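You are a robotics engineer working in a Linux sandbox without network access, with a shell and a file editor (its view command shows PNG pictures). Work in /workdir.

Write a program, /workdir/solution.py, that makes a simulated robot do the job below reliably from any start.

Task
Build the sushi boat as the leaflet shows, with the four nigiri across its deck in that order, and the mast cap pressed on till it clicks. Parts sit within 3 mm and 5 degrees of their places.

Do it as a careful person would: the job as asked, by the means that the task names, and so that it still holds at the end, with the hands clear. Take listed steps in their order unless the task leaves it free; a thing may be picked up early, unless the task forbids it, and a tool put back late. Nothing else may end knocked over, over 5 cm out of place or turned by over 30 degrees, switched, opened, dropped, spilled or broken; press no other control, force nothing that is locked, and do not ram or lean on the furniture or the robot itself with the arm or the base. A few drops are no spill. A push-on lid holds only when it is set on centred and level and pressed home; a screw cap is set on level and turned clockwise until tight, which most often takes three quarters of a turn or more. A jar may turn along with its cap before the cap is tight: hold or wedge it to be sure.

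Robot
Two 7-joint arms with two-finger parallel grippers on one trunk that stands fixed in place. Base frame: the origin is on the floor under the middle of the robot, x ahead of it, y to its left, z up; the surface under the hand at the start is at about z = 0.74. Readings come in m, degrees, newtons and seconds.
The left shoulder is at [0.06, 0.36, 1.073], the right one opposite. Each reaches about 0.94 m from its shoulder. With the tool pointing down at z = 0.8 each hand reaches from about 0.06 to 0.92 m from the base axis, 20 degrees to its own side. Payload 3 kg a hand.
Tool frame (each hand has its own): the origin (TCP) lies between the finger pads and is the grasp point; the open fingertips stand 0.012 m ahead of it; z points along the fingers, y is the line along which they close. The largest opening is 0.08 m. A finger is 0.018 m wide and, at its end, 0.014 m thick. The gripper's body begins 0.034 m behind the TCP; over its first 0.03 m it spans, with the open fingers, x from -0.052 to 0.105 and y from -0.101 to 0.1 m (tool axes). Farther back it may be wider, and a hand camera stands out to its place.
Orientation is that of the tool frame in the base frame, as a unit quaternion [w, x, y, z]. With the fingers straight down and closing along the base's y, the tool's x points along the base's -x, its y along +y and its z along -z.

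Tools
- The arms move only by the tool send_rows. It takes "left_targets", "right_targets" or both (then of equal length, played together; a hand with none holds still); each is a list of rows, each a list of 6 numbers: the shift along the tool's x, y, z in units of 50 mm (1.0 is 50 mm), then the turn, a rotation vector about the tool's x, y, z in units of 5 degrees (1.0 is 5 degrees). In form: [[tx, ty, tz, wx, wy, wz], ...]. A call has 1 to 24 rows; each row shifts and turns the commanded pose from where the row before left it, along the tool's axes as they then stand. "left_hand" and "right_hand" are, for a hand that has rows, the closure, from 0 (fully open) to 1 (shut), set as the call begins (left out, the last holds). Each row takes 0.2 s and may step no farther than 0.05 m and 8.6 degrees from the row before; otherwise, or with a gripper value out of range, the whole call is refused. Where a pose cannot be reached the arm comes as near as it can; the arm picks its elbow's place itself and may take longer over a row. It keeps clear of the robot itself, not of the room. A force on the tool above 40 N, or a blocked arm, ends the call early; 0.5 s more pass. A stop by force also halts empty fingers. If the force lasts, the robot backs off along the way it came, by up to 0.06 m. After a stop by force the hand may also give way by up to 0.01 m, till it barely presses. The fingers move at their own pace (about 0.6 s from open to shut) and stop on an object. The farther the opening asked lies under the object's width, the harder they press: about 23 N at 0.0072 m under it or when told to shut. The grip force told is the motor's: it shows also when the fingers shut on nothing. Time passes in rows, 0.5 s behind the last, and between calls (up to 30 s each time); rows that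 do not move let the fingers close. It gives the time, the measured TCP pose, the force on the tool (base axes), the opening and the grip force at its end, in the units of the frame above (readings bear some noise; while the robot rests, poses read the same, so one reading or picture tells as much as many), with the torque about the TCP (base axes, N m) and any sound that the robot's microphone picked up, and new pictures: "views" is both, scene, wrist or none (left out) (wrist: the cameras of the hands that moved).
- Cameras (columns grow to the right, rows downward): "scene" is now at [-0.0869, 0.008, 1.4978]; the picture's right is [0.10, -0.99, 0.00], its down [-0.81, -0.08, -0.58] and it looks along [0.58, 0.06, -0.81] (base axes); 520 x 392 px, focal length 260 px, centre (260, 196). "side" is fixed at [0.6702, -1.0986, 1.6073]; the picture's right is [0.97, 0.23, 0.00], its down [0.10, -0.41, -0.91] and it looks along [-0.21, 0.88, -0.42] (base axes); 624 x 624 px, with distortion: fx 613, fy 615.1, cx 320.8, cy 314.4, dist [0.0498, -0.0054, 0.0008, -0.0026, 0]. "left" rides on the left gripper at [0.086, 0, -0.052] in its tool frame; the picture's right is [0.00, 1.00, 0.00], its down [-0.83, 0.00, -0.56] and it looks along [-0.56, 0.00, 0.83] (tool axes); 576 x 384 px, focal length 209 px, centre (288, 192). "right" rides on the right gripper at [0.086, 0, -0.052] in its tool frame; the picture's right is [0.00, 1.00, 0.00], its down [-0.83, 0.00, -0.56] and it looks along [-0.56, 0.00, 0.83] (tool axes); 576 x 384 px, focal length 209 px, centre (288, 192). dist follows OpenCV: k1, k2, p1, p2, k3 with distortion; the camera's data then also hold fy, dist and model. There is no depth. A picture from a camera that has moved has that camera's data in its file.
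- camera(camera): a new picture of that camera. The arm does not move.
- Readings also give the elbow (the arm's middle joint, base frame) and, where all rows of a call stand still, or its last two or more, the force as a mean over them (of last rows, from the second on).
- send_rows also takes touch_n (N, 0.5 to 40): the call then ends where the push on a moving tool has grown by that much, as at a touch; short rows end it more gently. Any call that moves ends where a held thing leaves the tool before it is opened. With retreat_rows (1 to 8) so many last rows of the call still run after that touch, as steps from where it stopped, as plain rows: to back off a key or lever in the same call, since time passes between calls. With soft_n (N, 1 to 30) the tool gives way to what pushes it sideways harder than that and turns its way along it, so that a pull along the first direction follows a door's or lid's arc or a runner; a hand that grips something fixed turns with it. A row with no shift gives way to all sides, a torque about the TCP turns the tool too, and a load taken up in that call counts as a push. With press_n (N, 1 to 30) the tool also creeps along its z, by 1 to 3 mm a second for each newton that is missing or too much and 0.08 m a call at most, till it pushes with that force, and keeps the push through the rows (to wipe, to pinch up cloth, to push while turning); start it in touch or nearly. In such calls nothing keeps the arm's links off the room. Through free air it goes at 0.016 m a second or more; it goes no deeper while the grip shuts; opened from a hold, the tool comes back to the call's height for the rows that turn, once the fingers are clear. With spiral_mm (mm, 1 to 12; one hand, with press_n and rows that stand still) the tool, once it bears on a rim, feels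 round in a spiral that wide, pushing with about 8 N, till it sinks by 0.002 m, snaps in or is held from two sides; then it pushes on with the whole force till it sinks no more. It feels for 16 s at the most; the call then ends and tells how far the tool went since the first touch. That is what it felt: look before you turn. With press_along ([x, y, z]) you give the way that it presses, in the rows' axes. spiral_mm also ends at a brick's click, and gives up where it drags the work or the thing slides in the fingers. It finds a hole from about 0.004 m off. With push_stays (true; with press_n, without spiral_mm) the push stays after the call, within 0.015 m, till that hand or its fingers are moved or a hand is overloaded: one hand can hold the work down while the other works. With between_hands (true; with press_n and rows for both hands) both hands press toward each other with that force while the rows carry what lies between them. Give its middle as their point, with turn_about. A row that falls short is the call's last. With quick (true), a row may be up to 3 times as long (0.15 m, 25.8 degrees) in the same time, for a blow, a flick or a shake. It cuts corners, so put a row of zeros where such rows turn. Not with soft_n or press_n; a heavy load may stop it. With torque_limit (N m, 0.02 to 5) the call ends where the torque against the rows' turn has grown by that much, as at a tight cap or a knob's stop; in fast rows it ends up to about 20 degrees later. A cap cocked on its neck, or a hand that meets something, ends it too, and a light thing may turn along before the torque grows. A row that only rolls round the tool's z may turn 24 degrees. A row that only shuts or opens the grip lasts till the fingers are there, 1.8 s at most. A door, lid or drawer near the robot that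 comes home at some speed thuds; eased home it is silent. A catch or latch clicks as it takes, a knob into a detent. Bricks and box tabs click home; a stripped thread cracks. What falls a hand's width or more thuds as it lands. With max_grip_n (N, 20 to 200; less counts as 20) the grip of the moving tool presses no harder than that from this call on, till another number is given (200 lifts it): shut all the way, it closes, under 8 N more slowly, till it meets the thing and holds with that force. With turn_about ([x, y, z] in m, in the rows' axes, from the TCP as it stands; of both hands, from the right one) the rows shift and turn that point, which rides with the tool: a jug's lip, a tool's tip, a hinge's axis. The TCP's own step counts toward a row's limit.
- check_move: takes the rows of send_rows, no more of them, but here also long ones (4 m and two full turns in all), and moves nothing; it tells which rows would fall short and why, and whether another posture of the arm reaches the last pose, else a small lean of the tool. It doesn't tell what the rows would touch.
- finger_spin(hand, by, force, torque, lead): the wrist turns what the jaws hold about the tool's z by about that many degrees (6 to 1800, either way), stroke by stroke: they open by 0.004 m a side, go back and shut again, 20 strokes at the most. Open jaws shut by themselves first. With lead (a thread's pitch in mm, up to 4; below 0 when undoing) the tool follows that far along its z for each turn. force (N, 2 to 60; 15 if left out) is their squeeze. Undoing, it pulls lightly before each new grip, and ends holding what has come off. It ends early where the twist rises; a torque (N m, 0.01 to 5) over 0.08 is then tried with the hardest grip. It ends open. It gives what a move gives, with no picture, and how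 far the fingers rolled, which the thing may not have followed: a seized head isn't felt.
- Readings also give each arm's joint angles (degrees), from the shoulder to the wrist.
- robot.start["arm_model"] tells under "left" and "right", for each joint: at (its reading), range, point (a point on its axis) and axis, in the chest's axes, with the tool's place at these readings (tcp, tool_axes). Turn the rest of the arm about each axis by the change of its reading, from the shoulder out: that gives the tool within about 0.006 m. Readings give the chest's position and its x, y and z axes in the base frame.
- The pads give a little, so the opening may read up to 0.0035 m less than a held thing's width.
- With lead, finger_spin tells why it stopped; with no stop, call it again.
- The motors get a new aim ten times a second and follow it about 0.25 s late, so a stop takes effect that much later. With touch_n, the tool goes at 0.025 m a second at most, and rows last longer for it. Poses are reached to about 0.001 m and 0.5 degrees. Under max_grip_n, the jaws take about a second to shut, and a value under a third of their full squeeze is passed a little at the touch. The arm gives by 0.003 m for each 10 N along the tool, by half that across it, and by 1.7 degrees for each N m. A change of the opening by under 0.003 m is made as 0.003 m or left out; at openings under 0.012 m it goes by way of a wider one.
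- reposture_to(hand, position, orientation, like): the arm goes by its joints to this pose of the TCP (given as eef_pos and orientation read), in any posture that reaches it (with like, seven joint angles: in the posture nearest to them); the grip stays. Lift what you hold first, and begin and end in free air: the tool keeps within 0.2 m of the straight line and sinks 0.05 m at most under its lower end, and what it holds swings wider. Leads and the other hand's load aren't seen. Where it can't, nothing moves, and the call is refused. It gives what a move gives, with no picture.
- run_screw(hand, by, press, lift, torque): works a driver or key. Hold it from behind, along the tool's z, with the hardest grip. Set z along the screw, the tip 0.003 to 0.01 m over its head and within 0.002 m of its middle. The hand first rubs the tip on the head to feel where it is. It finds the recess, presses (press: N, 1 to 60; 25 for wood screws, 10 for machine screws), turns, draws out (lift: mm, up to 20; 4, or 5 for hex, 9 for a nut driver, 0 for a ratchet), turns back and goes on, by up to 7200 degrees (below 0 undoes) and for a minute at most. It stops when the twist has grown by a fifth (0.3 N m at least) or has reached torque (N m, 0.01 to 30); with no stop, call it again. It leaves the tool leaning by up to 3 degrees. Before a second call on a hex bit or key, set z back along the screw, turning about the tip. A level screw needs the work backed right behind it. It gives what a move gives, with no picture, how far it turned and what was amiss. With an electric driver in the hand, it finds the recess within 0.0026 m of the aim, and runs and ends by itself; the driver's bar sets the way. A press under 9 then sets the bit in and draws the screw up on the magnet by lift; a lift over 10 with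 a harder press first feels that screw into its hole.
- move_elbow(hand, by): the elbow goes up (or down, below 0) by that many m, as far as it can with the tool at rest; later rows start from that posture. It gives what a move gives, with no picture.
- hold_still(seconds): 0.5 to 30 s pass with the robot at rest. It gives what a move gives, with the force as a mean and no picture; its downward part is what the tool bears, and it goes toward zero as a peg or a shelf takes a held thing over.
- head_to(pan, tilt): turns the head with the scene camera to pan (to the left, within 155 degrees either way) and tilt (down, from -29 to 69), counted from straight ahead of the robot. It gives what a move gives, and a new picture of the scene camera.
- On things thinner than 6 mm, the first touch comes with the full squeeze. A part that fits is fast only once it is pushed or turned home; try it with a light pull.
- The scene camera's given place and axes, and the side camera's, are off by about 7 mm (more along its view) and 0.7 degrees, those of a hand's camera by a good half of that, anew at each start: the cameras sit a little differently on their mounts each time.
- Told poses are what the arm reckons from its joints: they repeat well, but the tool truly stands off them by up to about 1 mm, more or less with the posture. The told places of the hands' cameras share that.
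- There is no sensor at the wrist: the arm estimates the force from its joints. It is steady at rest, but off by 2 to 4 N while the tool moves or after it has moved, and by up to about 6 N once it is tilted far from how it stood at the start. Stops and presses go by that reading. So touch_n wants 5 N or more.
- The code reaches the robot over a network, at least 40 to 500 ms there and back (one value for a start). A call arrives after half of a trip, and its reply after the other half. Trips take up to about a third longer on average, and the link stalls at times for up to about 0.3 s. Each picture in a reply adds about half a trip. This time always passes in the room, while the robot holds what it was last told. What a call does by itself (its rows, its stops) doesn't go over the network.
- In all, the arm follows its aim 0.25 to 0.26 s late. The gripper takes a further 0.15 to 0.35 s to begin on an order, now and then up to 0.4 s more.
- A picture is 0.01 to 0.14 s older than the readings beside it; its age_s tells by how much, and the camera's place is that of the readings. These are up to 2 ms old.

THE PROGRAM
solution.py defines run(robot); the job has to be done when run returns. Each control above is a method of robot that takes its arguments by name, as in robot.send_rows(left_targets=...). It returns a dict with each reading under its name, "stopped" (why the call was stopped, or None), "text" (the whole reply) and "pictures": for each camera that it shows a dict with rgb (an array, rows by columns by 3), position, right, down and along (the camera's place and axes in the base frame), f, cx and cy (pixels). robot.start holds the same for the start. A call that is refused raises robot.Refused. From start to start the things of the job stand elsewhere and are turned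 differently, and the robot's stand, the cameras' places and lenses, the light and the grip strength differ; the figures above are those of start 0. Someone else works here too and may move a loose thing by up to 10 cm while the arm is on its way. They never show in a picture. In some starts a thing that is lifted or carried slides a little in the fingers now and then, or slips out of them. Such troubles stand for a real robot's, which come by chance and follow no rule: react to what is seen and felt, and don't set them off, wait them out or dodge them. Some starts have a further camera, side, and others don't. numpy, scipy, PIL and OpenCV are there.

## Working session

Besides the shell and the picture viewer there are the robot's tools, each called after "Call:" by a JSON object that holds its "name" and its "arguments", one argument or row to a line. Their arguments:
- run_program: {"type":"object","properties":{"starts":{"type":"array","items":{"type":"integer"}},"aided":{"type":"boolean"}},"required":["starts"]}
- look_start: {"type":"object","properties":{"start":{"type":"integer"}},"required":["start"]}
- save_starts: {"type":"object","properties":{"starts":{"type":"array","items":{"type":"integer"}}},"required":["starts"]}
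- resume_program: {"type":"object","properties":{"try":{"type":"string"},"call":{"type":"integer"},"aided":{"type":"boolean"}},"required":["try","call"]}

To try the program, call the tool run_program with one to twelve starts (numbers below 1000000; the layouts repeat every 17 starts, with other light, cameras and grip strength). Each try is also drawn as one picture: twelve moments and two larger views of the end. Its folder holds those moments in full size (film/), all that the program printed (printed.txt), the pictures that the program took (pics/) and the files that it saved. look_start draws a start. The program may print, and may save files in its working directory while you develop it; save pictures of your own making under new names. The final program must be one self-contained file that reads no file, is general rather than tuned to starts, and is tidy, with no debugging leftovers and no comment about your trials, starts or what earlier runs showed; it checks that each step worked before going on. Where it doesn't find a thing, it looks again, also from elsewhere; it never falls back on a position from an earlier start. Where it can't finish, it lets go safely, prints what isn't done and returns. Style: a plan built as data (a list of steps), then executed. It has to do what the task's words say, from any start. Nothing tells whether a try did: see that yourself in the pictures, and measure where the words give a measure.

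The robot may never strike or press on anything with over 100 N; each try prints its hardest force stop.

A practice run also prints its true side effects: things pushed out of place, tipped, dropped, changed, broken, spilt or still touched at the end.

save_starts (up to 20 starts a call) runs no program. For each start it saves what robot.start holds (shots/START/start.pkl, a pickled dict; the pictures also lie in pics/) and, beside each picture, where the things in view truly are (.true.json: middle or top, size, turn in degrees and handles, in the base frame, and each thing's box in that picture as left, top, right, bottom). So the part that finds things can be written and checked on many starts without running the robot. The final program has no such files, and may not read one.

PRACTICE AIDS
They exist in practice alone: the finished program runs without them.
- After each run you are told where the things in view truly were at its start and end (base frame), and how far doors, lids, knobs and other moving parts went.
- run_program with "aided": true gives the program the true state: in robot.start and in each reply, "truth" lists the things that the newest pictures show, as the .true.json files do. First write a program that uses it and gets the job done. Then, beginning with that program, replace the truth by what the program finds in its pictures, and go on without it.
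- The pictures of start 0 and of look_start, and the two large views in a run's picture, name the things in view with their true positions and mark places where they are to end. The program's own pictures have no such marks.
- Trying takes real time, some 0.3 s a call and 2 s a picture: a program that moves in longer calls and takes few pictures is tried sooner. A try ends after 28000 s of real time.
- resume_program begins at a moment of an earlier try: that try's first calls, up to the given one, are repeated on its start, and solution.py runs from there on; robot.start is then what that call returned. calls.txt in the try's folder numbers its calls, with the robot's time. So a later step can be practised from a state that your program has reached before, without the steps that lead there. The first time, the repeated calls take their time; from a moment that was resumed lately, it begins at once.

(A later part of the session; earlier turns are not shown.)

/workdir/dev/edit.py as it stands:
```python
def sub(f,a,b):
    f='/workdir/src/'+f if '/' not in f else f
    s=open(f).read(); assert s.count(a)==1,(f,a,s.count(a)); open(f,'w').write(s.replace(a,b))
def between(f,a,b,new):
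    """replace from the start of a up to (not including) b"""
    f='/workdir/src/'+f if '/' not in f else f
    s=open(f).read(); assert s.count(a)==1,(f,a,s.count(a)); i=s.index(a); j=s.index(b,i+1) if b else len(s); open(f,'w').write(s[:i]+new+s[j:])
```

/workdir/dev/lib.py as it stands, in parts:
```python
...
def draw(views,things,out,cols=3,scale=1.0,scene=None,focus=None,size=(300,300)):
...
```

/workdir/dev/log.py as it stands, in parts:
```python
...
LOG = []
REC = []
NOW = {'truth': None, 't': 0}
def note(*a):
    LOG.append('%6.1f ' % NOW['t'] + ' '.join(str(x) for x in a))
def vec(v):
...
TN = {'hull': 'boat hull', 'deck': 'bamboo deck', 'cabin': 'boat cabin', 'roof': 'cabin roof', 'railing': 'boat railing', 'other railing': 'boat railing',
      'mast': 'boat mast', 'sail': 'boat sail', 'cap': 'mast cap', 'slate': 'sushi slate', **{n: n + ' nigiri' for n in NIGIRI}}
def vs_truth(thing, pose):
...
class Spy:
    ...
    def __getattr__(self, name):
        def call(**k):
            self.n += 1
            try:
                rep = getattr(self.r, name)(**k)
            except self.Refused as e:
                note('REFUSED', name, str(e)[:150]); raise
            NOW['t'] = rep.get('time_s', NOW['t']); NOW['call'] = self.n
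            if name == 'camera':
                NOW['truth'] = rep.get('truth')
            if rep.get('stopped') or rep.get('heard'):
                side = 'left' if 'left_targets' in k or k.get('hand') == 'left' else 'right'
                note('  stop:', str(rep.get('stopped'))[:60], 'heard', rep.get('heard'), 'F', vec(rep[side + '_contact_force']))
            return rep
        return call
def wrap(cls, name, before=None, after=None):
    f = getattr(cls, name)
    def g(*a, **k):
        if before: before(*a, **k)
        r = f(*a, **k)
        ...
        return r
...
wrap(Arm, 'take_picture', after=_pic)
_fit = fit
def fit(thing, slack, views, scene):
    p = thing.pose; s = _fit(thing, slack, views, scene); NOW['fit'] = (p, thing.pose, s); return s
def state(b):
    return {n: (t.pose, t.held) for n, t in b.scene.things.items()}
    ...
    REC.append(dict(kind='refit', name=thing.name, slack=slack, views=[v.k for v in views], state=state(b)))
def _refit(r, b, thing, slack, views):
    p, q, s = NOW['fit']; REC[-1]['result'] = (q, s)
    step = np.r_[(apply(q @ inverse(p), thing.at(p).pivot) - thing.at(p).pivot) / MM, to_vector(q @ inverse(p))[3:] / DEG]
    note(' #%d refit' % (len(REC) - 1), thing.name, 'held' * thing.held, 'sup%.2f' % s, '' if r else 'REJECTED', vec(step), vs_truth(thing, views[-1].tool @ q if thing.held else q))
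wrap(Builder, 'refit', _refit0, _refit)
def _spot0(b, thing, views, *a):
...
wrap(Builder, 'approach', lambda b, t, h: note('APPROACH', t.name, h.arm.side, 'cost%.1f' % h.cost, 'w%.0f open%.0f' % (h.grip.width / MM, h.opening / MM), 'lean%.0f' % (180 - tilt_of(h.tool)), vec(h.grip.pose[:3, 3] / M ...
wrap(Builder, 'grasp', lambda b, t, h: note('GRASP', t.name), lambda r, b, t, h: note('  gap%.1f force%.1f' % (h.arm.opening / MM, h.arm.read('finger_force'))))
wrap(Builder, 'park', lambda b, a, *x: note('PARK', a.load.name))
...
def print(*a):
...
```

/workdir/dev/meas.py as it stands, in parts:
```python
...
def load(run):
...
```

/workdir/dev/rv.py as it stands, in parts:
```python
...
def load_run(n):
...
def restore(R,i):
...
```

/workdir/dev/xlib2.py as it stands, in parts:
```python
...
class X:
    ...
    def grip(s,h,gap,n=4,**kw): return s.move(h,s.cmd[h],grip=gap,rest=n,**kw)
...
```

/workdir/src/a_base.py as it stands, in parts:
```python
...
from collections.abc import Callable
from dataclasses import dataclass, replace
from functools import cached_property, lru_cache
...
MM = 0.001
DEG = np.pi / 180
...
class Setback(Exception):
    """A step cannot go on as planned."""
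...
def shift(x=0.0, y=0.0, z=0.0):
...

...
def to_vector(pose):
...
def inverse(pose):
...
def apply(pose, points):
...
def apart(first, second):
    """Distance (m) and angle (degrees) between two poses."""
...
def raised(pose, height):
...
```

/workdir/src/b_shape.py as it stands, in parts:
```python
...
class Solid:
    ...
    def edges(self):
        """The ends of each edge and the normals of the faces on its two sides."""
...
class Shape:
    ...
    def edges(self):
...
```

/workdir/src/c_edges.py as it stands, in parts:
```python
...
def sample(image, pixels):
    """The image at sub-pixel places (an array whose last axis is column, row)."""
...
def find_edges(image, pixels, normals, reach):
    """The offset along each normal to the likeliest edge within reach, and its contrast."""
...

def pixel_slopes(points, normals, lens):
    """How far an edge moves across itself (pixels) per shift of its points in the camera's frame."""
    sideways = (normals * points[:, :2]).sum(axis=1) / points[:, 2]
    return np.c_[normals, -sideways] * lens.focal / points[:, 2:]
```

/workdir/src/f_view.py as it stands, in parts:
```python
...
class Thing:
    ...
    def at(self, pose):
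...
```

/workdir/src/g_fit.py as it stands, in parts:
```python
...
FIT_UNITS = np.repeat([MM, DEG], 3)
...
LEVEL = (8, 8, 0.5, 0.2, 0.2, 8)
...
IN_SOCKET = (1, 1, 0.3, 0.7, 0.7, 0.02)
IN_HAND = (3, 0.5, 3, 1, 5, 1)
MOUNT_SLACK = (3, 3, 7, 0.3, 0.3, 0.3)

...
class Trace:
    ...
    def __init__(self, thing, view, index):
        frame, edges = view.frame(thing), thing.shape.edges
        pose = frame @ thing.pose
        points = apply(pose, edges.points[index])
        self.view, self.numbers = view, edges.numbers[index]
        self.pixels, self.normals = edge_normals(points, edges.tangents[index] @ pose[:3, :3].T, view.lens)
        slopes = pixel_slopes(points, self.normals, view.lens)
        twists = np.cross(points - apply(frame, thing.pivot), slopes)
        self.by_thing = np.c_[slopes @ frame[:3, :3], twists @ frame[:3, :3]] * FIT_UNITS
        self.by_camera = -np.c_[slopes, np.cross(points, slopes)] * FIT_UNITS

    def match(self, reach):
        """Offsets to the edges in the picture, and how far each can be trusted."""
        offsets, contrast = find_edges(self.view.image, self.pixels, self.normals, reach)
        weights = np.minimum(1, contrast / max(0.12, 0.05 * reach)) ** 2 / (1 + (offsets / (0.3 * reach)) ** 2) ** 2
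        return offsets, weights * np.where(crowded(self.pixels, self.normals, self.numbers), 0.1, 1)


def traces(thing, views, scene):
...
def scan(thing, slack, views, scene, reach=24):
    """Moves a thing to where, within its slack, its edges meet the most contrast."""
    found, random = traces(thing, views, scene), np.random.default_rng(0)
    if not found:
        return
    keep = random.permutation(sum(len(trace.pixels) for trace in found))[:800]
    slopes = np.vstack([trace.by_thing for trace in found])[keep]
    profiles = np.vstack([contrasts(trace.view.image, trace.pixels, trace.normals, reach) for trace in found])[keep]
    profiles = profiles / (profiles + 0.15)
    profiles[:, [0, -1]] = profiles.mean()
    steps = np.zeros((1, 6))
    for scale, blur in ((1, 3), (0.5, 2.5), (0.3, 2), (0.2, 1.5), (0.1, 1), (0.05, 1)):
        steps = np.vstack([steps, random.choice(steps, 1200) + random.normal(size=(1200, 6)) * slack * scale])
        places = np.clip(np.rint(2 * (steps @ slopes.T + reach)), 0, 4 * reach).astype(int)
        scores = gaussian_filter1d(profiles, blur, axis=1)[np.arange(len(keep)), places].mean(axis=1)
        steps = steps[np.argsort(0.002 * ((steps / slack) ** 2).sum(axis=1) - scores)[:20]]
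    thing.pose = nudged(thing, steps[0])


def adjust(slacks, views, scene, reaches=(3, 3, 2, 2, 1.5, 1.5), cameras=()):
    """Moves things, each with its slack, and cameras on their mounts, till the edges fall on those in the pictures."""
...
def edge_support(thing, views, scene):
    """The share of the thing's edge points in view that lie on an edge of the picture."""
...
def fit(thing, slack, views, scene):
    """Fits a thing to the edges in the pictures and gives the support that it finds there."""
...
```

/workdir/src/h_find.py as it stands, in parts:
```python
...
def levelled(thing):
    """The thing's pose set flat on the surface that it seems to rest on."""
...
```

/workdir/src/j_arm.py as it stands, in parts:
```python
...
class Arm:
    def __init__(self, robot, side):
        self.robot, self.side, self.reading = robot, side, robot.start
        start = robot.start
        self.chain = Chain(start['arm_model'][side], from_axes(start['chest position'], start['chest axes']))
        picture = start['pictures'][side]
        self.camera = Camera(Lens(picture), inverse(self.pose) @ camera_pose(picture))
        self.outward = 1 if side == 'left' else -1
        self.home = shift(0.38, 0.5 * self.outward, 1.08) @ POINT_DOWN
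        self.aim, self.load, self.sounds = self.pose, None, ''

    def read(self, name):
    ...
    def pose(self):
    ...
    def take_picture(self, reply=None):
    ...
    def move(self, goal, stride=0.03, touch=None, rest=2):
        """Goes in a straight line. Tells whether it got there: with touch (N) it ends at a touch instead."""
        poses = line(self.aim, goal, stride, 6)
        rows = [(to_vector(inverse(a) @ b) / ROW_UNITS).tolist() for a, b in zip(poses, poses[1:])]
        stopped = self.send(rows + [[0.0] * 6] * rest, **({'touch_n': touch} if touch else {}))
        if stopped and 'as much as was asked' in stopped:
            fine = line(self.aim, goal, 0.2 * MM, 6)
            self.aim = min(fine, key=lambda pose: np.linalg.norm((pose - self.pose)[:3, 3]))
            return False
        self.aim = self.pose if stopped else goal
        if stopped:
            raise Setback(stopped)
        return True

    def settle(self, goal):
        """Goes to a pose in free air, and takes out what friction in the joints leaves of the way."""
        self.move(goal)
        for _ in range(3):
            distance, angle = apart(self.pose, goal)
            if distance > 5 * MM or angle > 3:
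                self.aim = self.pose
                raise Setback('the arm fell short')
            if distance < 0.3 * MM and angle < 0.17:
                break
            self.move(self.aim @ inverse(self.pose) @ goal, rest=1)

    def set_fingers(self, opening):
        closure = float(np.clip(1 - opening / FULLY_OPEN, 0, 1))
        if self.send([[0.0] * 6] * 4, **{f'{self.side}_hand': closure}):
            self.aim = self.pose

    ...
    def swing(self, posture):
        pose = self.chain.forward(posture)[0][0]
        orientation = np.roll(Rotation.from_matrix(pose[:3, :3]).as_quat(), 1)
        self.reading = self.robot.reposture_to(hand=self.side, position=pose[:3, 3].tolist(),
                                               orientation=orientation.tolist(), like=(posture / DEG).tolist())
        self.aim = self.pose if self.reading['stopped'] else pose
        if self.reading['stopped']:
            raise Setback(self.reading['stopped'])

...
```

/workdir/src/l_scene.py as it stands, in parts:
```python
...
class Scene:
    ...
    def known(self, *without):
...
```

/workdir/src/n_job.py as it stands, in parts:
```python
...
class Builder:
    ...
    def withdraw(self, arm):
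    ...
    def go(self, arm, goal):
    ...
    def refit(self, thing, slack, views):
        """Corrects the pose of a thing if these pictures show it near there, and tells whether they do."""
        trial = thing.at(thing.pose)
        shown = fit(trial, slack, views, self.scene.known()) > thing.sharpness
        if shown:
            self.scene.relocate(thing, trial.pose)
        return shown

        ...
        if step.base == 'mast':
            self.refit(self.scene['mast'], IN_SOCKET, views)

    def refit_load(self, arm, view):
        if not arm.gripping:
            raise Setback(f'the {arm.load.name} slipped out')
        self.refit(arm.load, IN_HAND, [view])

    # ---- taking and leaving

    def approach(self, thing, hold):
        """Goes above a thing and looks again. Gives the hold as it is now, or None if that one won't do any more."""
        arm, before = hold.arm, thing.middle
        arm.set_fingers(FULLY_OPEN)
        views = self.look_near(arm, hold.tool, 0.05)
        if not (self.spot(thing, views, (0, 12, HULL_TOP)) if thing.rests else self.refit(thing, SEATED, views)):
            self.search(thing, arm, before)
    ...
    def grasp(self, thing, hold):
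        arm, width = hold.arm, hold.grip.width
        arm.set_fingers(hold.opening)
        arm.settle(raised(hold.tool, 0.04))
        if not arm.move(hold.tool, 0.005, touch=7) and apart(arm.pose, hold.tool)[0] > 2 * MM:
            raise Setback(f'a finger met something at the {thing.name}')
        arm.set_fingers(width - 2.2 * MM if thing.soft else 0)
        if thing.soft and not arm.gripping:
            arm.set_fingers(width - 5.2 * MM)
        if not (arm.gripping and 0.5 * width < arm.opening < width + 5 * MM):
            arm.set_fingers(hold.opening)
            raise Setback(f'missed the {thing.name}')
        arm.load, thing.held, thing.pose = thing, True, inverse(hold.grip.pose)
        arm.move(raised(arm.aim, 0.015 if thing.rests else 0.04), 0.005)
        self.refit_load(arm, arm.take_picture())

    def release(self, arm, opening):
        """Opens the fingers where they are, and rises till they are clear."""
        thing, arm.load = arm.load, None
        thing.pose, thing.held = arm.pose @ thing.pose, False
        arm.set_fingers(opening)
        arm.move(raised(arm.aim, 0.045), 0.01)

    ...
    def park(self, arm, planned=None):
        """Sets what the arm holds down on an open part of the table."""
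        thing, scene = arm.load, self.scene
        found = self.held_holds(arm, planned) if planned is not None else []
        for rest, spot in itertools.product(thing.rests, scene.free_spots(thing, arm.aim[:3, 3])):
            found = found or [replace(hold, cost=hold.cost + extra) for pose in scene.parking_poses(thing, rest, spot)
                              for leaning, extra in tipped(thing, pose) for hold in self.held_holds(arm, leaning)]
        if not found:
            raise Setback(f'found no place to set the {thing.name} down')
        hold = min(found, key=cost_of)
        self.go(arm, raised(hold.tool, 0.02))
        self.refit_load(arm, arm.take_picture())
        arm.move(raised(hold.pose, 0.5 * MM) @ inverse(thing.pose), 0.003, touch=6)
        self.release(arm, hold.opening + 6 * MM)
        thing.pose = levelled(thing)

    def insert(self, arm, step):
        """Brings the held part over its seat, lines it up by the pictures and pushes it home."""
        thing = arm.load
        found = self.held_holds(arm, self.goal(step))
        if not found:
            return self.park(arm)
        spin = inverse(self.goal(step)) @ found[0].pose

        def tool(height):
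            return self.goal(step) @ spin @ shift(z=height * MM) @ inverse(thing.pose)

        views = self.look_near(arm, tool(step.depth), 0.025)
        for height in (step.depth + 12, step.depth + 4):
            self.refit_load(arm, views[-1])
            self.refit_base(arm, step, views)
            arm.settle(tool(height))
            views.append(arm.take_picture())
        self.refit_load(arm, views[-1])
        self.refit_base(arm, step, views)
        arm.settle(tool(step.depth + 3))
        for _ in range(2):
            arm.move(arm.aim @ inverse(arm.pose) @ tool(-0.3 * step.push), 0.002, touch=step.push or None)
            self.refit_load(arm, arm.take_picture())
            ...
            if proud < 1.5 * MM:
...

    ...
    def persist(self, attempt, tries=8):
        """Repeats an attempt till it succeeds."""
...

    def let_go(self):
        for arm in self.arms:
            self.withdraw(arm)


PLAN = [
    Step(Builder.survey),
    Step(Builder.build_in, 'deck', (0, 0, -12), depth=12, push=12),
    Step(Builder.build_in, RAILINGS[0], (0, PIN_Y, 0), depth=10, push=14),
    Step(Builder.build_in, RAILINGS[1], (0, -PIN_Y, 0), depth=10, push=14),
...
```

View /workdir/v/d.png

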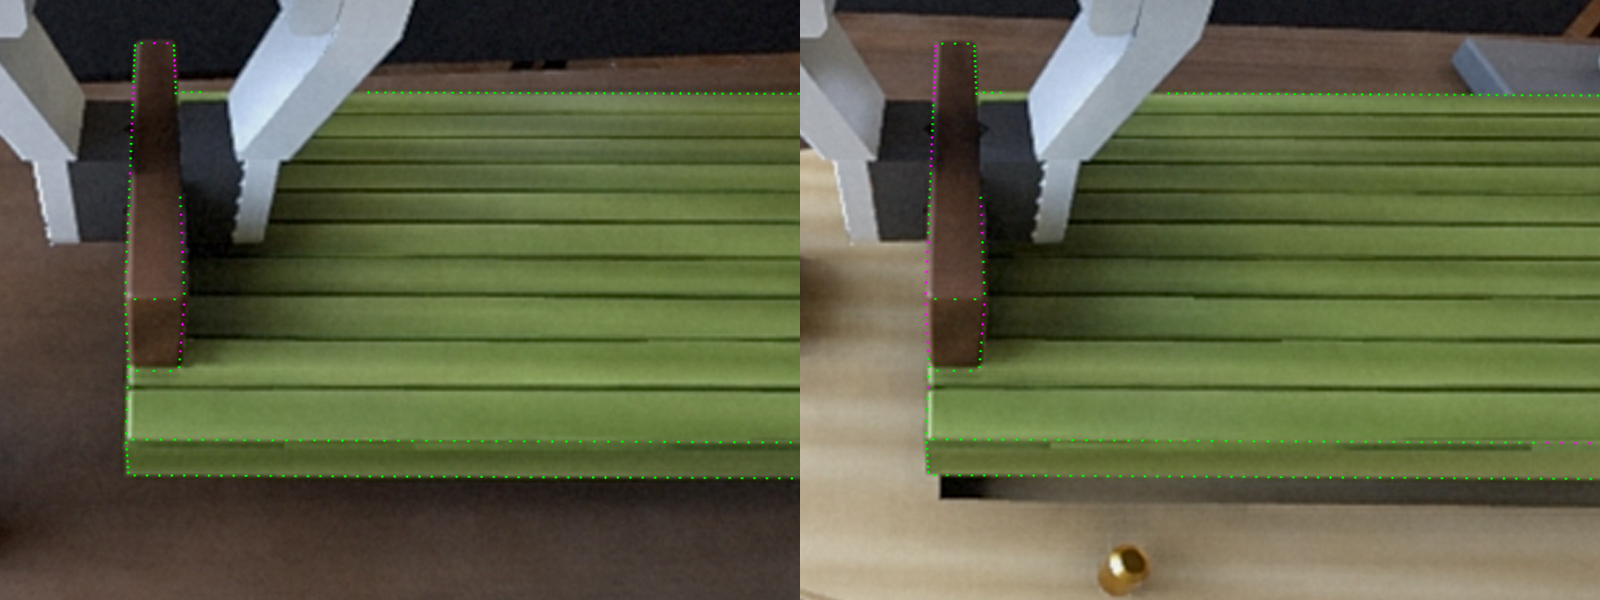

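```bash
cd /workdir; export OMP_NUM_THREADS=1 OPENBLAS_NUM_THREADS=1
cat > dev/q1.py <<'E'
exec(open('/workdir/dev/rv.py').read().split("if __name__")[0])
R=load_run(15)
r,S,V=restore(R,14); p=r['result'][0]
d=S['deck']; d.pose=p
print('prefit', fit(d,LEVEL,V,S.known()), to_vector(inverse(p)@d.pose)/FIT_UNITS)
v=R['view'](16)
d.pose=raised(levelled(d),.015); print('scan fit',fit(d,LEVEL,[v],S.known()))
P0=inverse(v.tool)@d.pose; d.pose=P0; d.held=True
W=int(sys.argv[1])
def contrasts(image, pixels, normals, reach):
    offsets = np.arange(-reach - 0.75-W/2, reach + 0.8+W/2, 0.5)
    along = np.c_[normals[:, 1], -normals[:, 0]]
    places = pixels[:, None] + offsets[:, None] * normals[:, None]
    profile = sum(sample(image, places + aside * along[:, None]) for aside in (-1.2, 0, 1.2)) / 3
    change = (profile[:, 3:] - profile[:, :-3])[:,W:-W]
    wide = profile[:, 3+2*W:] - profile[:, :-3-2*W]
    return np.sqrt(np.clip(np.einsum('ijk,ijk->ij', change, wide),0,np.einsum('ijk,ijk->ij', change, change)*float(sys.argv[2])))
def score(t,views,scene):
    c=np.concatenate([contrasts(tr.view.image,tr.pixels,tr.normals,0.5).max(axis=1) for tr in traces(t,views,scene)]); return (c/(c+.3)).mean()
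ims=[]
for k in range(16,len(R['views'])):
    v=R['view'](k); a=d.at(P0); adjust({a:IN_HAND},[v],S.known()); b=d.at(P0); fit(b,IN_HAND,[v],S.known())
    print(k,to_vector(a.pose@inverse(P0))/FIT_UNITS,'%.3f'%score(a,[v],S.known()),to_vector(b.pose@inverse(P0))/FIT_UNITS,'%.3f'%score(b,[v],S.known()))
    if k in (20,21,23,27): ims.append(draw([v],[b],None,1,2,S.known())[50:550,450:1150])
cv2.imwrite('/workdir/v/d.png',np.vstack([np.hstack(ims[:2]),np.hstack(ims[2:])]))
E
python dev/q1.py 5 4; python dev/q1.py 5 1
```

```text
prefit 0.8124191461836999 [ 0.03  0.08  0.26 -0.39 -0.02  0.06]
scan fit 0.9298892988929889
16 [-0.3   0.23  0.67 -0.2  -0.78 -0.11] 0.382 [-0.31  0.25  0.68 -0.21 -0.79 -0.11] 0.382
17 [-0.48  0.23  0.88 -0.08 -0.77  0.05] 0.382 [-0.5   0.24  0.9  -0.08 -0.78  0.05] 0.382
18 [-0.51  0.02  0.91 -0.07 -0.7   0.14] 0.322 [-0.59 -0.64  1.1  -0.08 -0.8   0.09] 0.331
19 [-0.32  0.18  0.68 -0.31 -0.73 -0.09] 0.328 [ 4.25 -0.69  2.07 -0.07 -4.19  0.13] 0.371
20 [-0.2   0.08 -1.89 -0.68  0.01 -0.09] 0.340 [-0.63 -0.49  0.52  0.02  3.08 -0.18] 0.366
21 [ 0.4   0.12 -0.97 -0.3  -0.24  0.01] 0.157 [-1.42 -0.69  0.39 -0.19  2.23 -0.04] 0.373
22 [ 0.2   0.15 -0.6  -0.    0.89  0.03] 0.309 [-1.09 -0.28 -0.89 -1.19  0.68 -0.92] 0.400
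23 [-2.1   0.05  2.55 -0.43 -2.4  -0.11] 0.327 [-1.94 -0.06  1.68 -0.21  4.33 -0.11] 0.480
24 [-1.96  0.06  2.62 -0.27 -2.36 -0.13] 0.294 [-1.5  -0.07  1.   -0.37  4.57 -0.23] 0.386
25 [-2.27 -0.09  3.06 -0.39 -2.47 -0.11] 0.255 [-1.46 -0.39  0.86 -0.41  4.64 -0.28] 0.378
26 [-0.37 -0.12  0.66  0.47  0.32  0.34] 0.295 [-1.34 -0.43  0.8  -0.48  4.69 -0.49] 0.397
27 [-1.12  0.14  1.24  0.41  0.16 -0.27] 0.182 [-1.72 -0.42  0.76 -0.63  7.76 -0.42] 0.386
28 [ 0.4  -0.   -0.77 -0.12 -0.21  0.28] 0.186 [-1.69 -0.18  0.1  -0.05 10.58 -0.06] 0.351
prefit 0.8124191461836999 [ 0.03  0.08  0.26 -0.39 -0.02  0.06]
scan fit 0.9298892988929889
16 [-0.39  0.19  0.8  -0.09 -0.73 -0.05] 0.361 [-0.4   0.19  0.82 -0.09 -0.75 -0.04] 0.361
17 [-0.44  0.21  0.91 -0.04 -0.73  0.04] 0.345 [-0.5   0.23  0.99 -0.03 -0.77  0.05] 0.345
18 [-0.6  -0.08  1.    0.04 -0.65  0.27] 0.287 [-0.77 -0.67  1.46 -0.02 -0.97  0.12] 0.293
19 [-0.46  0.06  0.87 -0.21 -0.7  -0.02] 0.301 [ 4.31 -0.74  1.86 -0.09 -4.02  0.13] 0.338
20 [ 0.1   0.07 -2.13 -0.53  0.46 -0.15] 0.311 [-0.61 -0.33 -1.09 -1.11 -0.77 -0.7 ] 0.330
21 [ 0.47  0.12 -0.81 -0.17 -0.08 -0.  ] 0.124 [-1.41 -0.68  0.46 -0.26  2.15 -0.14] 0.352
22 [ 0.17  0.15 -0.56 -0.1   0.82 -0.06] 0.283 [-1.26 -0.62 -0.32 -0.1   1.51 -0.21] 0.389
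23 [-2.14 -0.03  2.58 -0.19 -2.03 -0.02] 0.302 [-1.92 -0.09  1.61 -0.18  4.4  -0.08] 0.446
24 [-1.94 -0.05  2.34 -0.22 -2.01 -0.05] 0.270 [-1.71 -0.14  1.32 -0.15  4.7  -0.09] 0.351
25 [-2.22 -0.12  2.77 -0.26 -2.07 -0.02] 0.235 [-1.45 -0.42  0.87 -0.37  4.75 -0.27] 0.351
26 [-0.53 -0.15  0.53  0.38  0.4   0.38] 0.268 [-1.18 -0.41  0.59 -0.39  4.9  -0.41] 0.363
27 [-1.07  0.13  1.02  0.39  0.29 -0.26] 0.159 [-1.55 -0.08  0.45 -0.01  8.14  0.13] 0.358
28 [ 0.52  0.02 -0.88 -0.13 -0.14  0.27] 0.158 [-1.52 -0.12  0.42  0.03 10.08  0.06] 0.334
```

View /workdir/v/d.png

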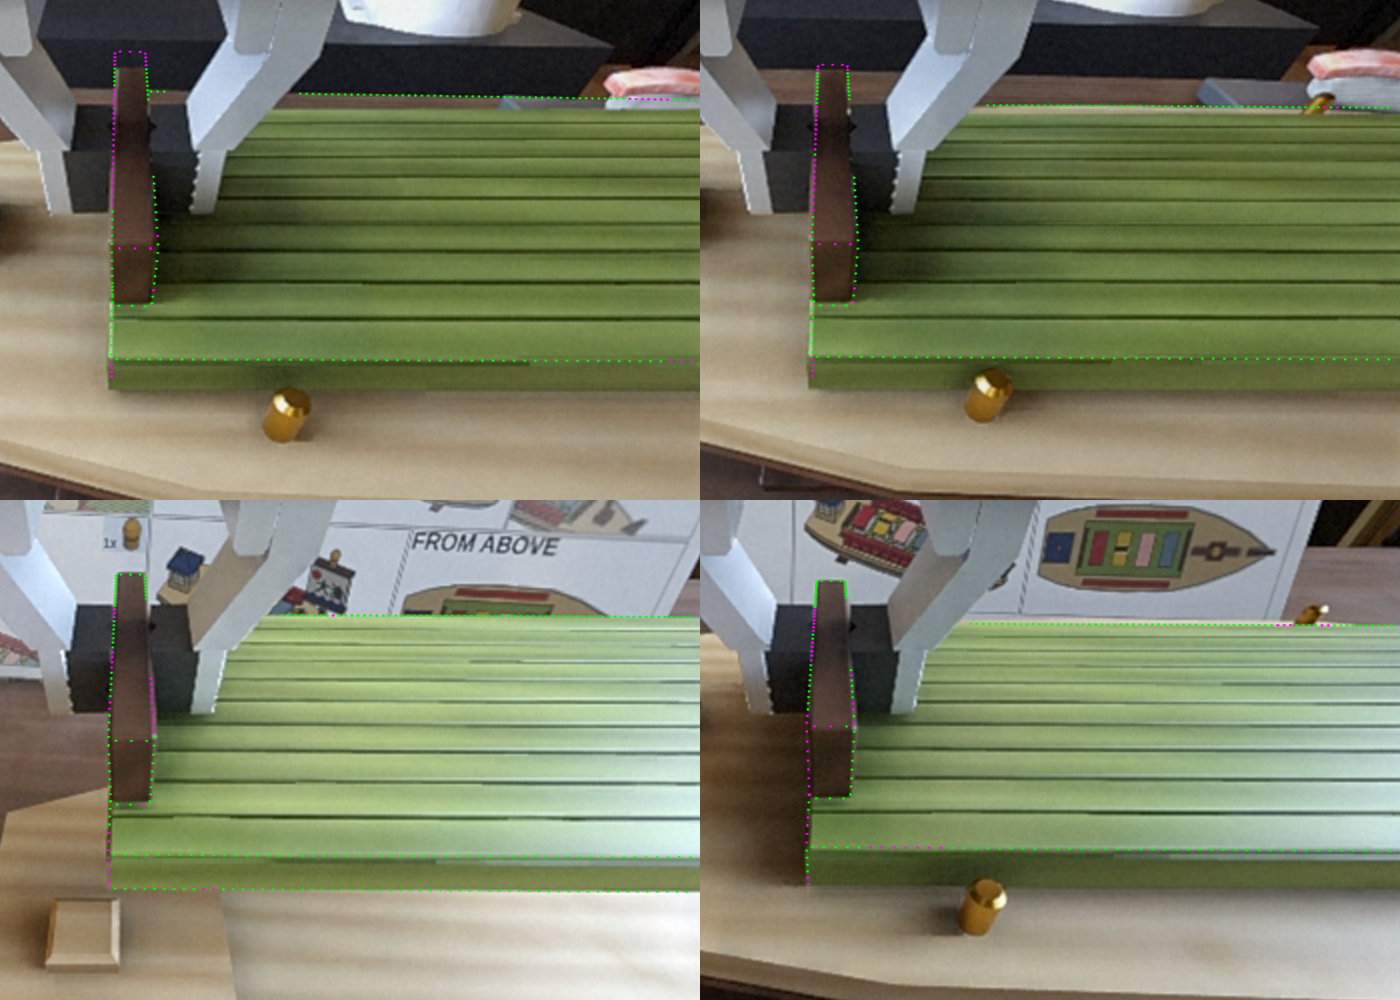

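```bash
cd /workdir; export OMP_NUM_THREADS=1 OPENBLAS_NUM_THREADS=1
python - <<'E'
exec(open('dev/edit.py').read())
between('c_edges.py','def contrasts(','def pixel_slopes','''def contrasts(image, pixels, normals, reach, span):
    """The step in colour along each normal, at every half pixel within reach. Lines narrower than span don't count."""
    extra = int(np.clip(round(span - 1.5), 0, 6))
    offsets = np.arange(-2 * reach - 1.5 - extra, 2 * reach + 1.6 + extra) / 2
    along = np.c_[normals[:, 1], -normals[:, 0]]
    places = pixels[:, None] + offsets[:, None] * normals[:, None]
    profile = sum(sample(image, places + aside * along[:, None]) for aside in (-1.2, 0, 1.2)) / 3
    wide = profile[:, 3 + 2 * extra:] - profile[:, :-3 - 2 * extra]
    narrow = (profile[:, 3:] - profile[:, :-3])[:, extra:extra + wide.shape[1]]
    return np.sqrt(np.clip(np.einsum('ijk,ijk->ij', narrow, wide), 0, 2 * np.einsum('ijk,ijk->ij', narrow, narrow)))


def likeliest_edges(profiles, reach):
    """For each profile of contrast: the offset to the likeliest edge, and its contrast."""
    offsets = np.arange(-reach, reach + 0.1, 0.5)
    before, middle, after = profiles[:, :-2], profiles[:, 1:-1], profiles[:, 2:]
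    peaks = np.where((middle >= before) & (middle > after), middle, 0)
    best = np.arange(len(peaks)), (peaks * np.exp(-0.5 * (offsets / (0.7 * reach)) ** 2)).argmax(axis=1)
    bend = np.minimum(before[best] - 2 * middle[best] + after[best], -1e-9)
    fine = np.clip(0.25 * (before[best] - after[best]) / bend, -0.25, 0.25)
    return offsets[best[1]] + fine, peaks[best]


''')
sub('g_fit.py',"""        self.view, self.numbers = view, edges.numbers[index]
""","""        self.view, self.numbers = view, edges.numbers[index]
        self.span = 3 * MM * view.lens.focal / np.median(points[:, 2])
""")
sub('g_fit.py',"""    def match(self, reach):""","""    def contrasts(self, reach):
        return contrasts(self.view.image, self.pixels, self.normals, reach, self.span)

    def match(self, reach):""")
sub('g_fit.py',"find_edges(self.view.image, self.pixels, self.normals, reach)","likeliest_edges(self.contrasts(reach + 0.5), reach)")
sub('g_fit.py',"contrasts(trace.view.image, trace.pixels, trace.normals, reach) for","trace.contrasts(reach) for")
open('src/g_fit.py','a').write('''

def track(thing, slack, views, scene):
    """Like fit, but keeps to the edges nearest to the thing's pose unless others bear it out clearly better."""
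    near, far = thing.at(thing.pose), thing.at(thing.pose)
    adjust({near: slack}, views, scene)
    supports = edge_support(near, views, scene), fit(far, slack, views, scene)
    support, thing.pose = (supports[1], far.pose) if supports[1] > supports[0] + 0.05 else (supports[0], near.pose)
    return support
''')
E
cat > dev/q1.py <<'E'
exec(open('/workdir/dev/rv.py').read().split("if __name__")[0])
R=load_run(15)
r,S,V=restore(R,14); p=r['result'][0]
d=S['deck']; d.pose=p
print('prefit', fit(d,LEVEL,V,S.known()), to_vector(inverse(p)@d.pose)/FIT_UNITS)
v=R['view'](16)
d.pose=raised(levelled(d),.015); print('scan fit',fit(d,LEVEL,[v],S.known()))
P0=inverse(v.tool)@d.pose; d.pose=P0; d.held=True
for k in range(16,len(R['views'])):
    v=R['view'](k); a=d.at(P0); adjust({a:IN_HAND},[v],[]); b=d.at(P0); fit(b,IN_HAND,[v],[])
    print(k,to_vector(a.pose@inverse(P0))/FIT_UNITS,'%.3f'%edge_support(a,[v],[]),to_vector(b.pose@inverse(P0))/FIT_UNITS,'%.3f'%edge_support(b,[v],[]))
E
python dev/q1.py; cat dev/all8.sh; cat dev/t8.py
```

```text
prefit 0.7939632545931758 [-0.11  0.01  0.13 -0.12 -0.08 -0.04]
scan fit 0.8860294117647058
16 [-0.01  0.05  0.14 -0.41 -0.67 -0.33] 0.890 [ 0.02  0.05  0.09 -0.44 -0.68 -0.35] 0.883
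17 [-0.24  0.08  0.44 -0.24 -0.63 -0.12] 0.825 [-0.24  0.09  0.44 -0.25 -0.64 -0.12] 0.825
18 [-0.29 -0.12  0.42 -0.2  -0.59  0.09] 0.769 [-0.39 -0.78  0.74 -0.26 -0.8  -0.07] 0.838
19 [-0.05  0.06  0.15 -0.5  -0.58 -0.28] 0.785 [ 4.65 -0.84  1.32 -0.32 -3.97 -0.09] 0.843
20 [ 0.31 -0.05 -2.47 -0.6   0.7  -0.32] 0.700 [-1.22 -0.64  1.14 -0.21  2.51 -0.41] 0.822
21 [-0.37  0.02  0.02 -0.11 -0.54  0.16] 0.278 [-0.64 -0.85 -0.87 -0.25  2.88 -0.13] 0.752
22 [-0.81  0.13  0.74 -0.02  0.04 -0.06] 0.632 [-0.52 -0.65 -0.05 -0.33  5.11 -0.56] 0.853
23 [-2.02 -0.13  2.34 -0.05 -1.35 -0.08] 0.657 [-1.79 -0.18  1.28 -0.38  4.38 -0.29] 0.892
24 [-1.73 -0.18  2.01  0.   -1.48 -0.1 ] 0.678 [-1.53 -0.25  0.93 -0.44  4.62 -0.36] 0.908
25 [-1.83 -0.21  1.97 -0.26 -1.42 -0.15] 0.609 [-1.5  -0.28  0.68 -0.46  4.76 -0.3 ] 0.866
26 [-0.44 -0.24  0.24  0.34  0.65  0.17] 0.638 [-0.47 -0.2  -0.72 -0.41  5.55 -0.23] 0.808
27 [ 0.83  0.01 -0.3   0.06  1.11 -0.17] 0.370 [-1.78 -0.28  0.61 -0.21  7.52 -0.21] 0.883
28 [ 0.89 -0.01 -1.31 -0.24  0.16 -0.13] 0.374 [-2.94 -0.13  1.96 -0.2   9.24 -0.15] 0.807
export OMP_NUM_THREADS=1 OPENBLAS_NUM_THREADS=1; (python dev/t8.py 0 1 2 3 4 5 6 7 8 9 10 11 12 > /tmp/a.txt &  python dev/t8.py 13 14 15 16 17 21 22 23 25 27 29 30 > /tmp/b.txt; wait); cat /tmp/a.txt /tmp/b.txt | cut -c1-330
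exec(open('/workdir/dev/cal.py').read())
def symerr(t,P,n):
    best=min(np.linalg.norm(to_vector(inverse(t.pose)@P@turn('z',360*k/n))[3:])/DEG for k in range(n))
    return np.linalg.norm(apply(P,t.shape.middle)-t.middle)/MM,best
DBG=[]
for s in (map(int,sys.argv[1:]) if sys.argv[1:] else STARTS):
    _,ccal,_,T,N=load_cal(s); D,cams,views=load_survey(s); t0=time.time(); line_=f'{s:2d}'; log=[]
    for h in cams:
        p=D['start']['pictures'][h]; views.append(View(cams[h],p['rgb'],camera_pose(p)@inverse(cams[h].nominal),0.08))
    K=make_things(); known=lambda:[t for t in K.values() if t.pose is not None]
    def loc(n,lifts=(0,)):
        DBG.clear(); K[n].pose=find(K[n],views,known(),lifts)
        tr=[t for t in T if t.name[:5]==n.replace('other ','')[:5]]
        for _,q,tot,most,sup in DBG: log.append((s,n,min(symerr(t,q,K[n].folds)[0] for t in tr),tot,most,sup,q is K[n].pose))
    loc('hull')
    K['hull'].pose=levelled(K['hull']); adjust({K['hull']:FLAT},views,known(),(14,12,12,10,10,8,8,6,6,4,4,3,3,2),list(cams.values()))
    big=['slate','deck','railing','other railing','roof','cabin']
    for n in ['leaflet']+big: loc(n)
    big=[n for n in big if K[n].pose is not None]
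    for n in big: K[n].pose=levelled(K[n])
    adjust({K[n]:FLAT for n in ['hull']+big if K[n].pose is not None},views,known(),(8,8,6,6,5,5,4,4,3,3,2,2,1.5,1.5),list(cams.values()))
    for n in NIGIRI: loc(n,(0,12))
    loc('sail',[26])
    if K['sail'].pose is not None:
        tr=[K['stand'].at(K['sail'].pose@sp@inverse(SAIL_ON_STAND)) for sp in K['sail'].spins]
        sup=[fit(t,LEVEL,views,known()) for t in tr]; K['stand'].pose=tr[np.argmax(sup)].pose; line_+=' st %.2f/%.2f'%(max(sup),min(sup))
        K['mast'].pose=K['stand'].pose@MAST_IN_STAND; K['sail'].pose=K['stand'].pose@SAIL_ON_STAND
    loc('cap',(0,12))
    for n,th in K.items():
        if th.pose is None: line_+=' '+n+' NONE!'; continue
        t=min((t for t in T if t.name[:5]==n.replace('other ','')[:5]),key=lambda t:np.linalg.norm(t.middle-th.middle))
        d,a=symerr(t,th.pose,th.folds)
        if t.tilt and n!='cap': a=abs(tilt_of(th.pose)-t.tilt)
        if d>2.5 or a>4: line_+=f' {n[:4]} {d:.0f}/{a:.0f}'+('!' if d>8 or a>15 else ' ')
    line_+=' cams '+' '.join('%.1f/%.2f'%(apart(cams[h].mount,ccal[h].mount)[0]/MM,apart(cams[h].mount,ccal[h].mount)[1]) for h in cams)
    print(line_,'%.0fs'%(time.time()-t0),flush=True); pickle.dump(log,open(f'/tmp/log{s}.pkl','wb'))
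    pickle.dump(dict(poses={n:t.pose for n,t in K.items()},mounts={h:c.mount for h,c in cams.items()}),open(f'/workdir/data/found{s}.pk','wb'))
```

```bash
cd /workdir; export OMP_NUM_THREADS=1 OPENBLAS_NUM_THREADS=1
cat >> dev/q1.py <<'E'
ims=[]
for k in (16,18):
  v=R['view'](k); a=d.at(P0); adjust({a:IN_HAND},[v],[]); b=d.at(P0); fit(b,IN_HAND,[v],[])
  for t in ((a,) if k==16 else (a,b)): ims.append(draw([v],[t],None,1,5,[])[230:1200,1250:1750])
cv2.imwrite('/workdir/v/d.png',np.hstack(ims))
for h,(n,m) in R['cams'].items(): print(h,to_vector(inverse(n)@m)/FIT_UNITS)
E
python dev/q1.py | tail -2
```

```text
left [ 0.46  3.37  1.25  0.39  0.46 -0.1 ]
right [ 5.82  0.68  2.69 -0.08 -0.01  0.18]
```

View /workdir/v/d.png

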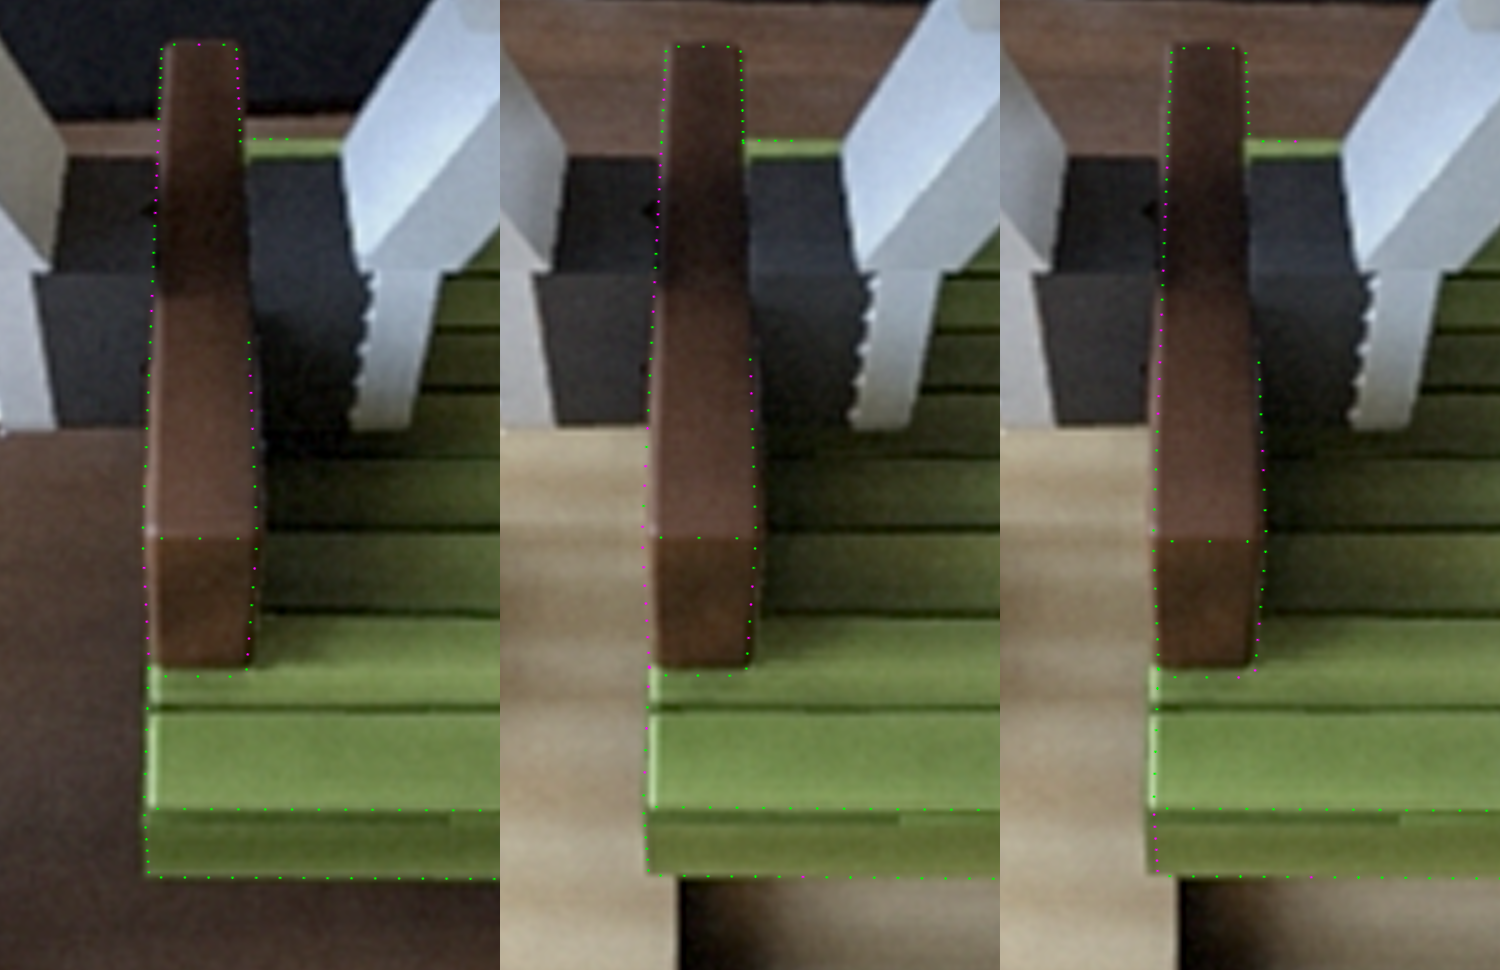

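```bash
cd /workdir; export OMP_NUM_THREADS=1 OPENBLAS_NUM_THREADS=1
python - <<'E'
exec(open('dev/edit.py').read())
sub('g_fit.py',"supports[0] + 0.05","supports[0] + 0.1")
sub('g_fit.py',"IN_HAND = (3, 0.5, 3, 1, 5, 1)\n","JUST_GRIPPED = (0.1, 0.5, 0.03, 0.03, 0.03, 0.1)\nIN_HAND = (3, 0.5, 3, 1, 5, 1)\n")
between('j_arm.py','    def settle(','    def set_fingers','''    def settle(self, goal):
        """Goes to a pose in free air, and takes out what friction in the joints leaves of the way."""
        for _ in range(4):
            self.aim = self.pose
            self.move(goal)
            distance, angle = apart(self.pose, goal)
            if distance > 5 * MM or angle > 3:
                self.aim = self.pose
                raise Setback('the arm fell short')
            if distance < 0.3 * MM and angle < 0.17:
                break

''')
sub('j_arm.py',"self.aim = self.pose if self.reading['stopped'] else pose","self.aim = self.pose")
sub('j_arm.py',"self.aim, self.load, self.sounds = self.pose, None, ''","""self.aim, self.sounds = self.pose, ''
        self.load = self.taken = self.bias = None  # what it holds, how it took that, and how the camera misjudges it""")
sub('n_job.py',"shown = fit(trial, slack, views, self.scene.known()) > thing.sharpness","shown = track(trial, slack, views, self.scene.known()) > thing.sharpness")
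between('n_job.py','    def refit_load(','    # ---- taking and leaving','''    def refit_load(self, arm, view):
        """Follows what the arm holds if it has slid in the fingers."""
        thing = arm.load
        if not arm.gripping:
            raise Setback(f'the {thing.name} slipped out')
        seen = thing.at(thing.pose)
        if self.refit(seen, IN_HAND, [view]):
            distance, angle = apart(inverse(thing.pose), inverse(seen.pose @ arm.bias))
            if distance > 1.2 * MM or angle > 1.2:
                thing.pose = seen.pose @ arm.bias

''')
between('n_job.py',"        arm.load, thing.held, thing.pose = thing, True","    def release",'''        arm.load, arm.taken, thing.held = thing, hold, True
        thing.pose = shift(*(inverse(arm.pose) @ hold.tool)[:3, 3] * [1, 0, 1]) @ inverse(hold.grip.pose)
        views, others = [arm.take_picture()], self.scene.known()
        adjust({thing: JUST_GRIPPED}, views, others)
        seen = thing.at(thing.pose)
        adjust({seen: IN_HAND}, views, others)
        arm.bias = inverse(seen.pose) @ thing.pose
        arm.move(raised(arm.aim, 0.015 if thing.rests else 0.04), 0.005)
        self.refit_load(arm, arm.take_picture())

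''')
between('n_job.py',"        if not found:\n            raise Setback(f'found no place","    def insert",'''        hold = min(found, key=cost_of, default=arm.taken)
        height = 0.02 if thing.rests else 0.04
        self.go(arm, raised(hold.pose, height) @ inverse(thing.pose))
        self.refit_load(arm, arm.take_picture())
        arm.settle(raised(hold.pose, height) @ inverse(thing.pose))
        arm.move(raised(arm.aim, 0.5 * MM - height), 0.003, touch=6)
        self.release(arm, hold.opening + 6 * MM)
        thing.pose = levelled(thing) if thing.rests else hold.pose

''')
sub('n_job.py','"""Sets what the arm holds down on an open part of the table."""','"""Sets what the arm holds down on an open part of the table, or else where it came from."""')
sub('n_job.py',"arm.move(arm.aim @ inverse(arm.pose) @ tool(-0.3 * step.push), 0.002","arm.move(tool(-0.3 * step.push), 0.002")
between('n_job.py',"    def let_go(","\nPLAN = [",'''    def let_go(self):
        """Sets down whatever is still held, and takes the hands away."""
        for arm in self.arms:
            with suppress(Setback):
                self.persist(lambda: not arm.load or self.park(arm), tries=4)
            with suppress(Setback):
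                self.persist(lambda: self.withdraw(arm) or True, tries=4)

''')
sub('a_base.py',"from dataclasses","from contextlib import suppress\nfrom dataclasses")
# log
between('dev/log.py',"_fit = fit","def state(b)",'''_track = track
def track(thing, slack, views, scene):
    p = thing.pose; s0 = edge_support(thing, views, scene); s = _track(thing, slack, views, scene); NOW['fit'] = (p, thing.pose, s, s0); return s
''')
between('dev/log.py',"def _refit(r,","wrap(Builder, 'refit'",'''def delta(thing, p, q):
    return vec(np.r_[(apply(q @ inverse(p), thing.at(p).pivot) - thing.at(p).pivot) / MM, to_vector(q @ inverse(p))[3:] / DEG])
def _refit(r, b, thing, slack, views):
    p, q, s, s0 = NOW['fit']; REC[-1]['result'] = (q, s)
    if thing.held:
        arm = next(a for a in b.arms if a.load); q = q @ arm.bias
    note(' #%d' % (len(REC) - 1), thing.name, 'held' * thing.held, '%.2f>%.2f' % (s0, s), '' if r else 'REJECTED', delta(thing, p, q), vs_truth(thing, views[-1].tool @ p if thing.held else q))
''')
sub('dev/log.py',"""note('  gap%.1f force%.1f' % (h.arm.opening / MM, h.arm.read('finger_force')))""","""note('  gap%.1f force%.1f' % (h.arm.opening / MM, h.arm.read('finger_force')), 'in hand', delta(t, inverse(h.grip.pose), t.pose), 'bias', delta(t, t.pose @ h.arm.bias, t.pose))""")
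sub('dev/log.py',"""                NOW['truth'] = rep.get('truth')
""","""                NOW['truth'] = rep.get('truth')
                busy = [TN.get(a.load.name) for a in NOW['b'].arms if a.load] + [NOW.get('last')]
                NOW['last'] = busy[0]
                for t in NOW['truth'] or []:
                    was = SEEN.get(t['name'])
                    if was and t['name'] not in busy and t['name'] != 'boat railing' and np.linalg.norm(np.subtract(was, t['centre'])) > 0.0025:
                        note('TRUTH', t['name'], 'moved', vec(np.subtract(t['centre'], was) / MM))
                    SEEN[t['name']] = t['centre']
""")
sub('dev/log.py',"REC = []\n","REC = []\nSEEN = {}\n")
E
bash dev/build.sh dev/log.py; (bash dev/all8.sh > /tmp/all8.txt 2>&1 &)
```

```text
1882 solution.py
```

Call:
{"name": "run_program", "arguments": {
  "starts": [3],
  "aided": true
}}

```text
start 3: the program ran to its end; ended at 432 s after 256 calls; force stops 0; side effects: none; picture: runs/016_start3/film.png
truly, at the start (base frame, m): boat hull middle [0.573, 0.102, 0.782], turned -87.0 degrees; bamboo deck middle [0.415, 0.094, 0.754], turned -93.0 degrees; boat cabin middle [0.535, 0.434, 0.763], turned 68.0 degrees; cabin roof middle [0.566, 0.584, 0.756], turned 101.0 degrees; boat railing middle [0.334, -0.179, 0.752], turned -95.0 degrees; boat railing middle [0.443, -0.124, 0.752], turned -102.0 degrees; boat mast middle [0.525, -0.235, 0.834], turned -90.0 degrees; boat sail middle [0.61, -0.197, 0.809], turned -90.0 degrees; tuna nigiri middle [0.416, 0.559, 0.753], turned -83.0 degrees; omelette nigiri middle [0.639, 0.437, 0.753], turned -18.0 degrees; prawn nigiri middle [0.376, 0.362, 0.765], turned -20.0 degrees; mackerel nigiri middle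 [0.64, 0.512, 0.753], turned 120.0 degrees; mast cap middle [0.705, -0.161, 0.749], turned 54.0 degrees; sushi slate middle [0.388, 0.406, 0.746], turned -94.0 degrees
truly, at the end (base frame, m): boat hull middle [0.573, 0.102, 0.782], turned -87.0 degrees; bamboo deck middle [0.418, 0.092, 0.754], turned -93.0 degrees; boat cabin middle [0.535, 0.434, 0.763], turned 68.0 degrees; cabin roof middle [0.566, 0.584, 0.756], turned 101.0 degrees; boat railing middle [0.334, -0.179, 0.752], turned -95.0 degrees; boat railing middle [0.443, -0.124, 0.752], turned -102.0 degrees; boat mast middle [0.525, -0.235, 0.834], turned -90.0 degrees; boat sail middle [0.61, -0.197, 0.809], turned -90.0 degrees; tuna nigiri middle [0.416, 0.559, 0.753], turned -83.0 degrees; omelette nigiri middle [0.639, 0.437, 0.753], turned -18.0 degrees; prawn nigiri middle [0.376, 0.362, 0.765], turned -20.0 degrees; mackerel nigiri middle [0.64, 0.512, 0.753], turned 120.0 degrees; mast cap middle [0.705, -0.161, 0.749], turned 54.0 degrees; sushi slate middle [0.388, 0.406, 0.746], turned -94.0 degrees
174 Setback: the deck did not go home
206 Setback: the deck did not go home
237 Setback: the deck did not go home
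271 Setback: the deck did not go home
306 Setback: the deck did not go home
337 Setback: the deck did not go home
372 Setback: the deck did not go home
407 Setback: the deck did not go home
407 Stopped: the deck did not go home. Not done: build in deck, build in railing, build in other railing, build in cabin, build in roof, build in tuna, build in omelette, build in prawn, build in mackerel, build in mast, build in sail, build in cap, press home cap
cpu 74 s, 67 pictures
```

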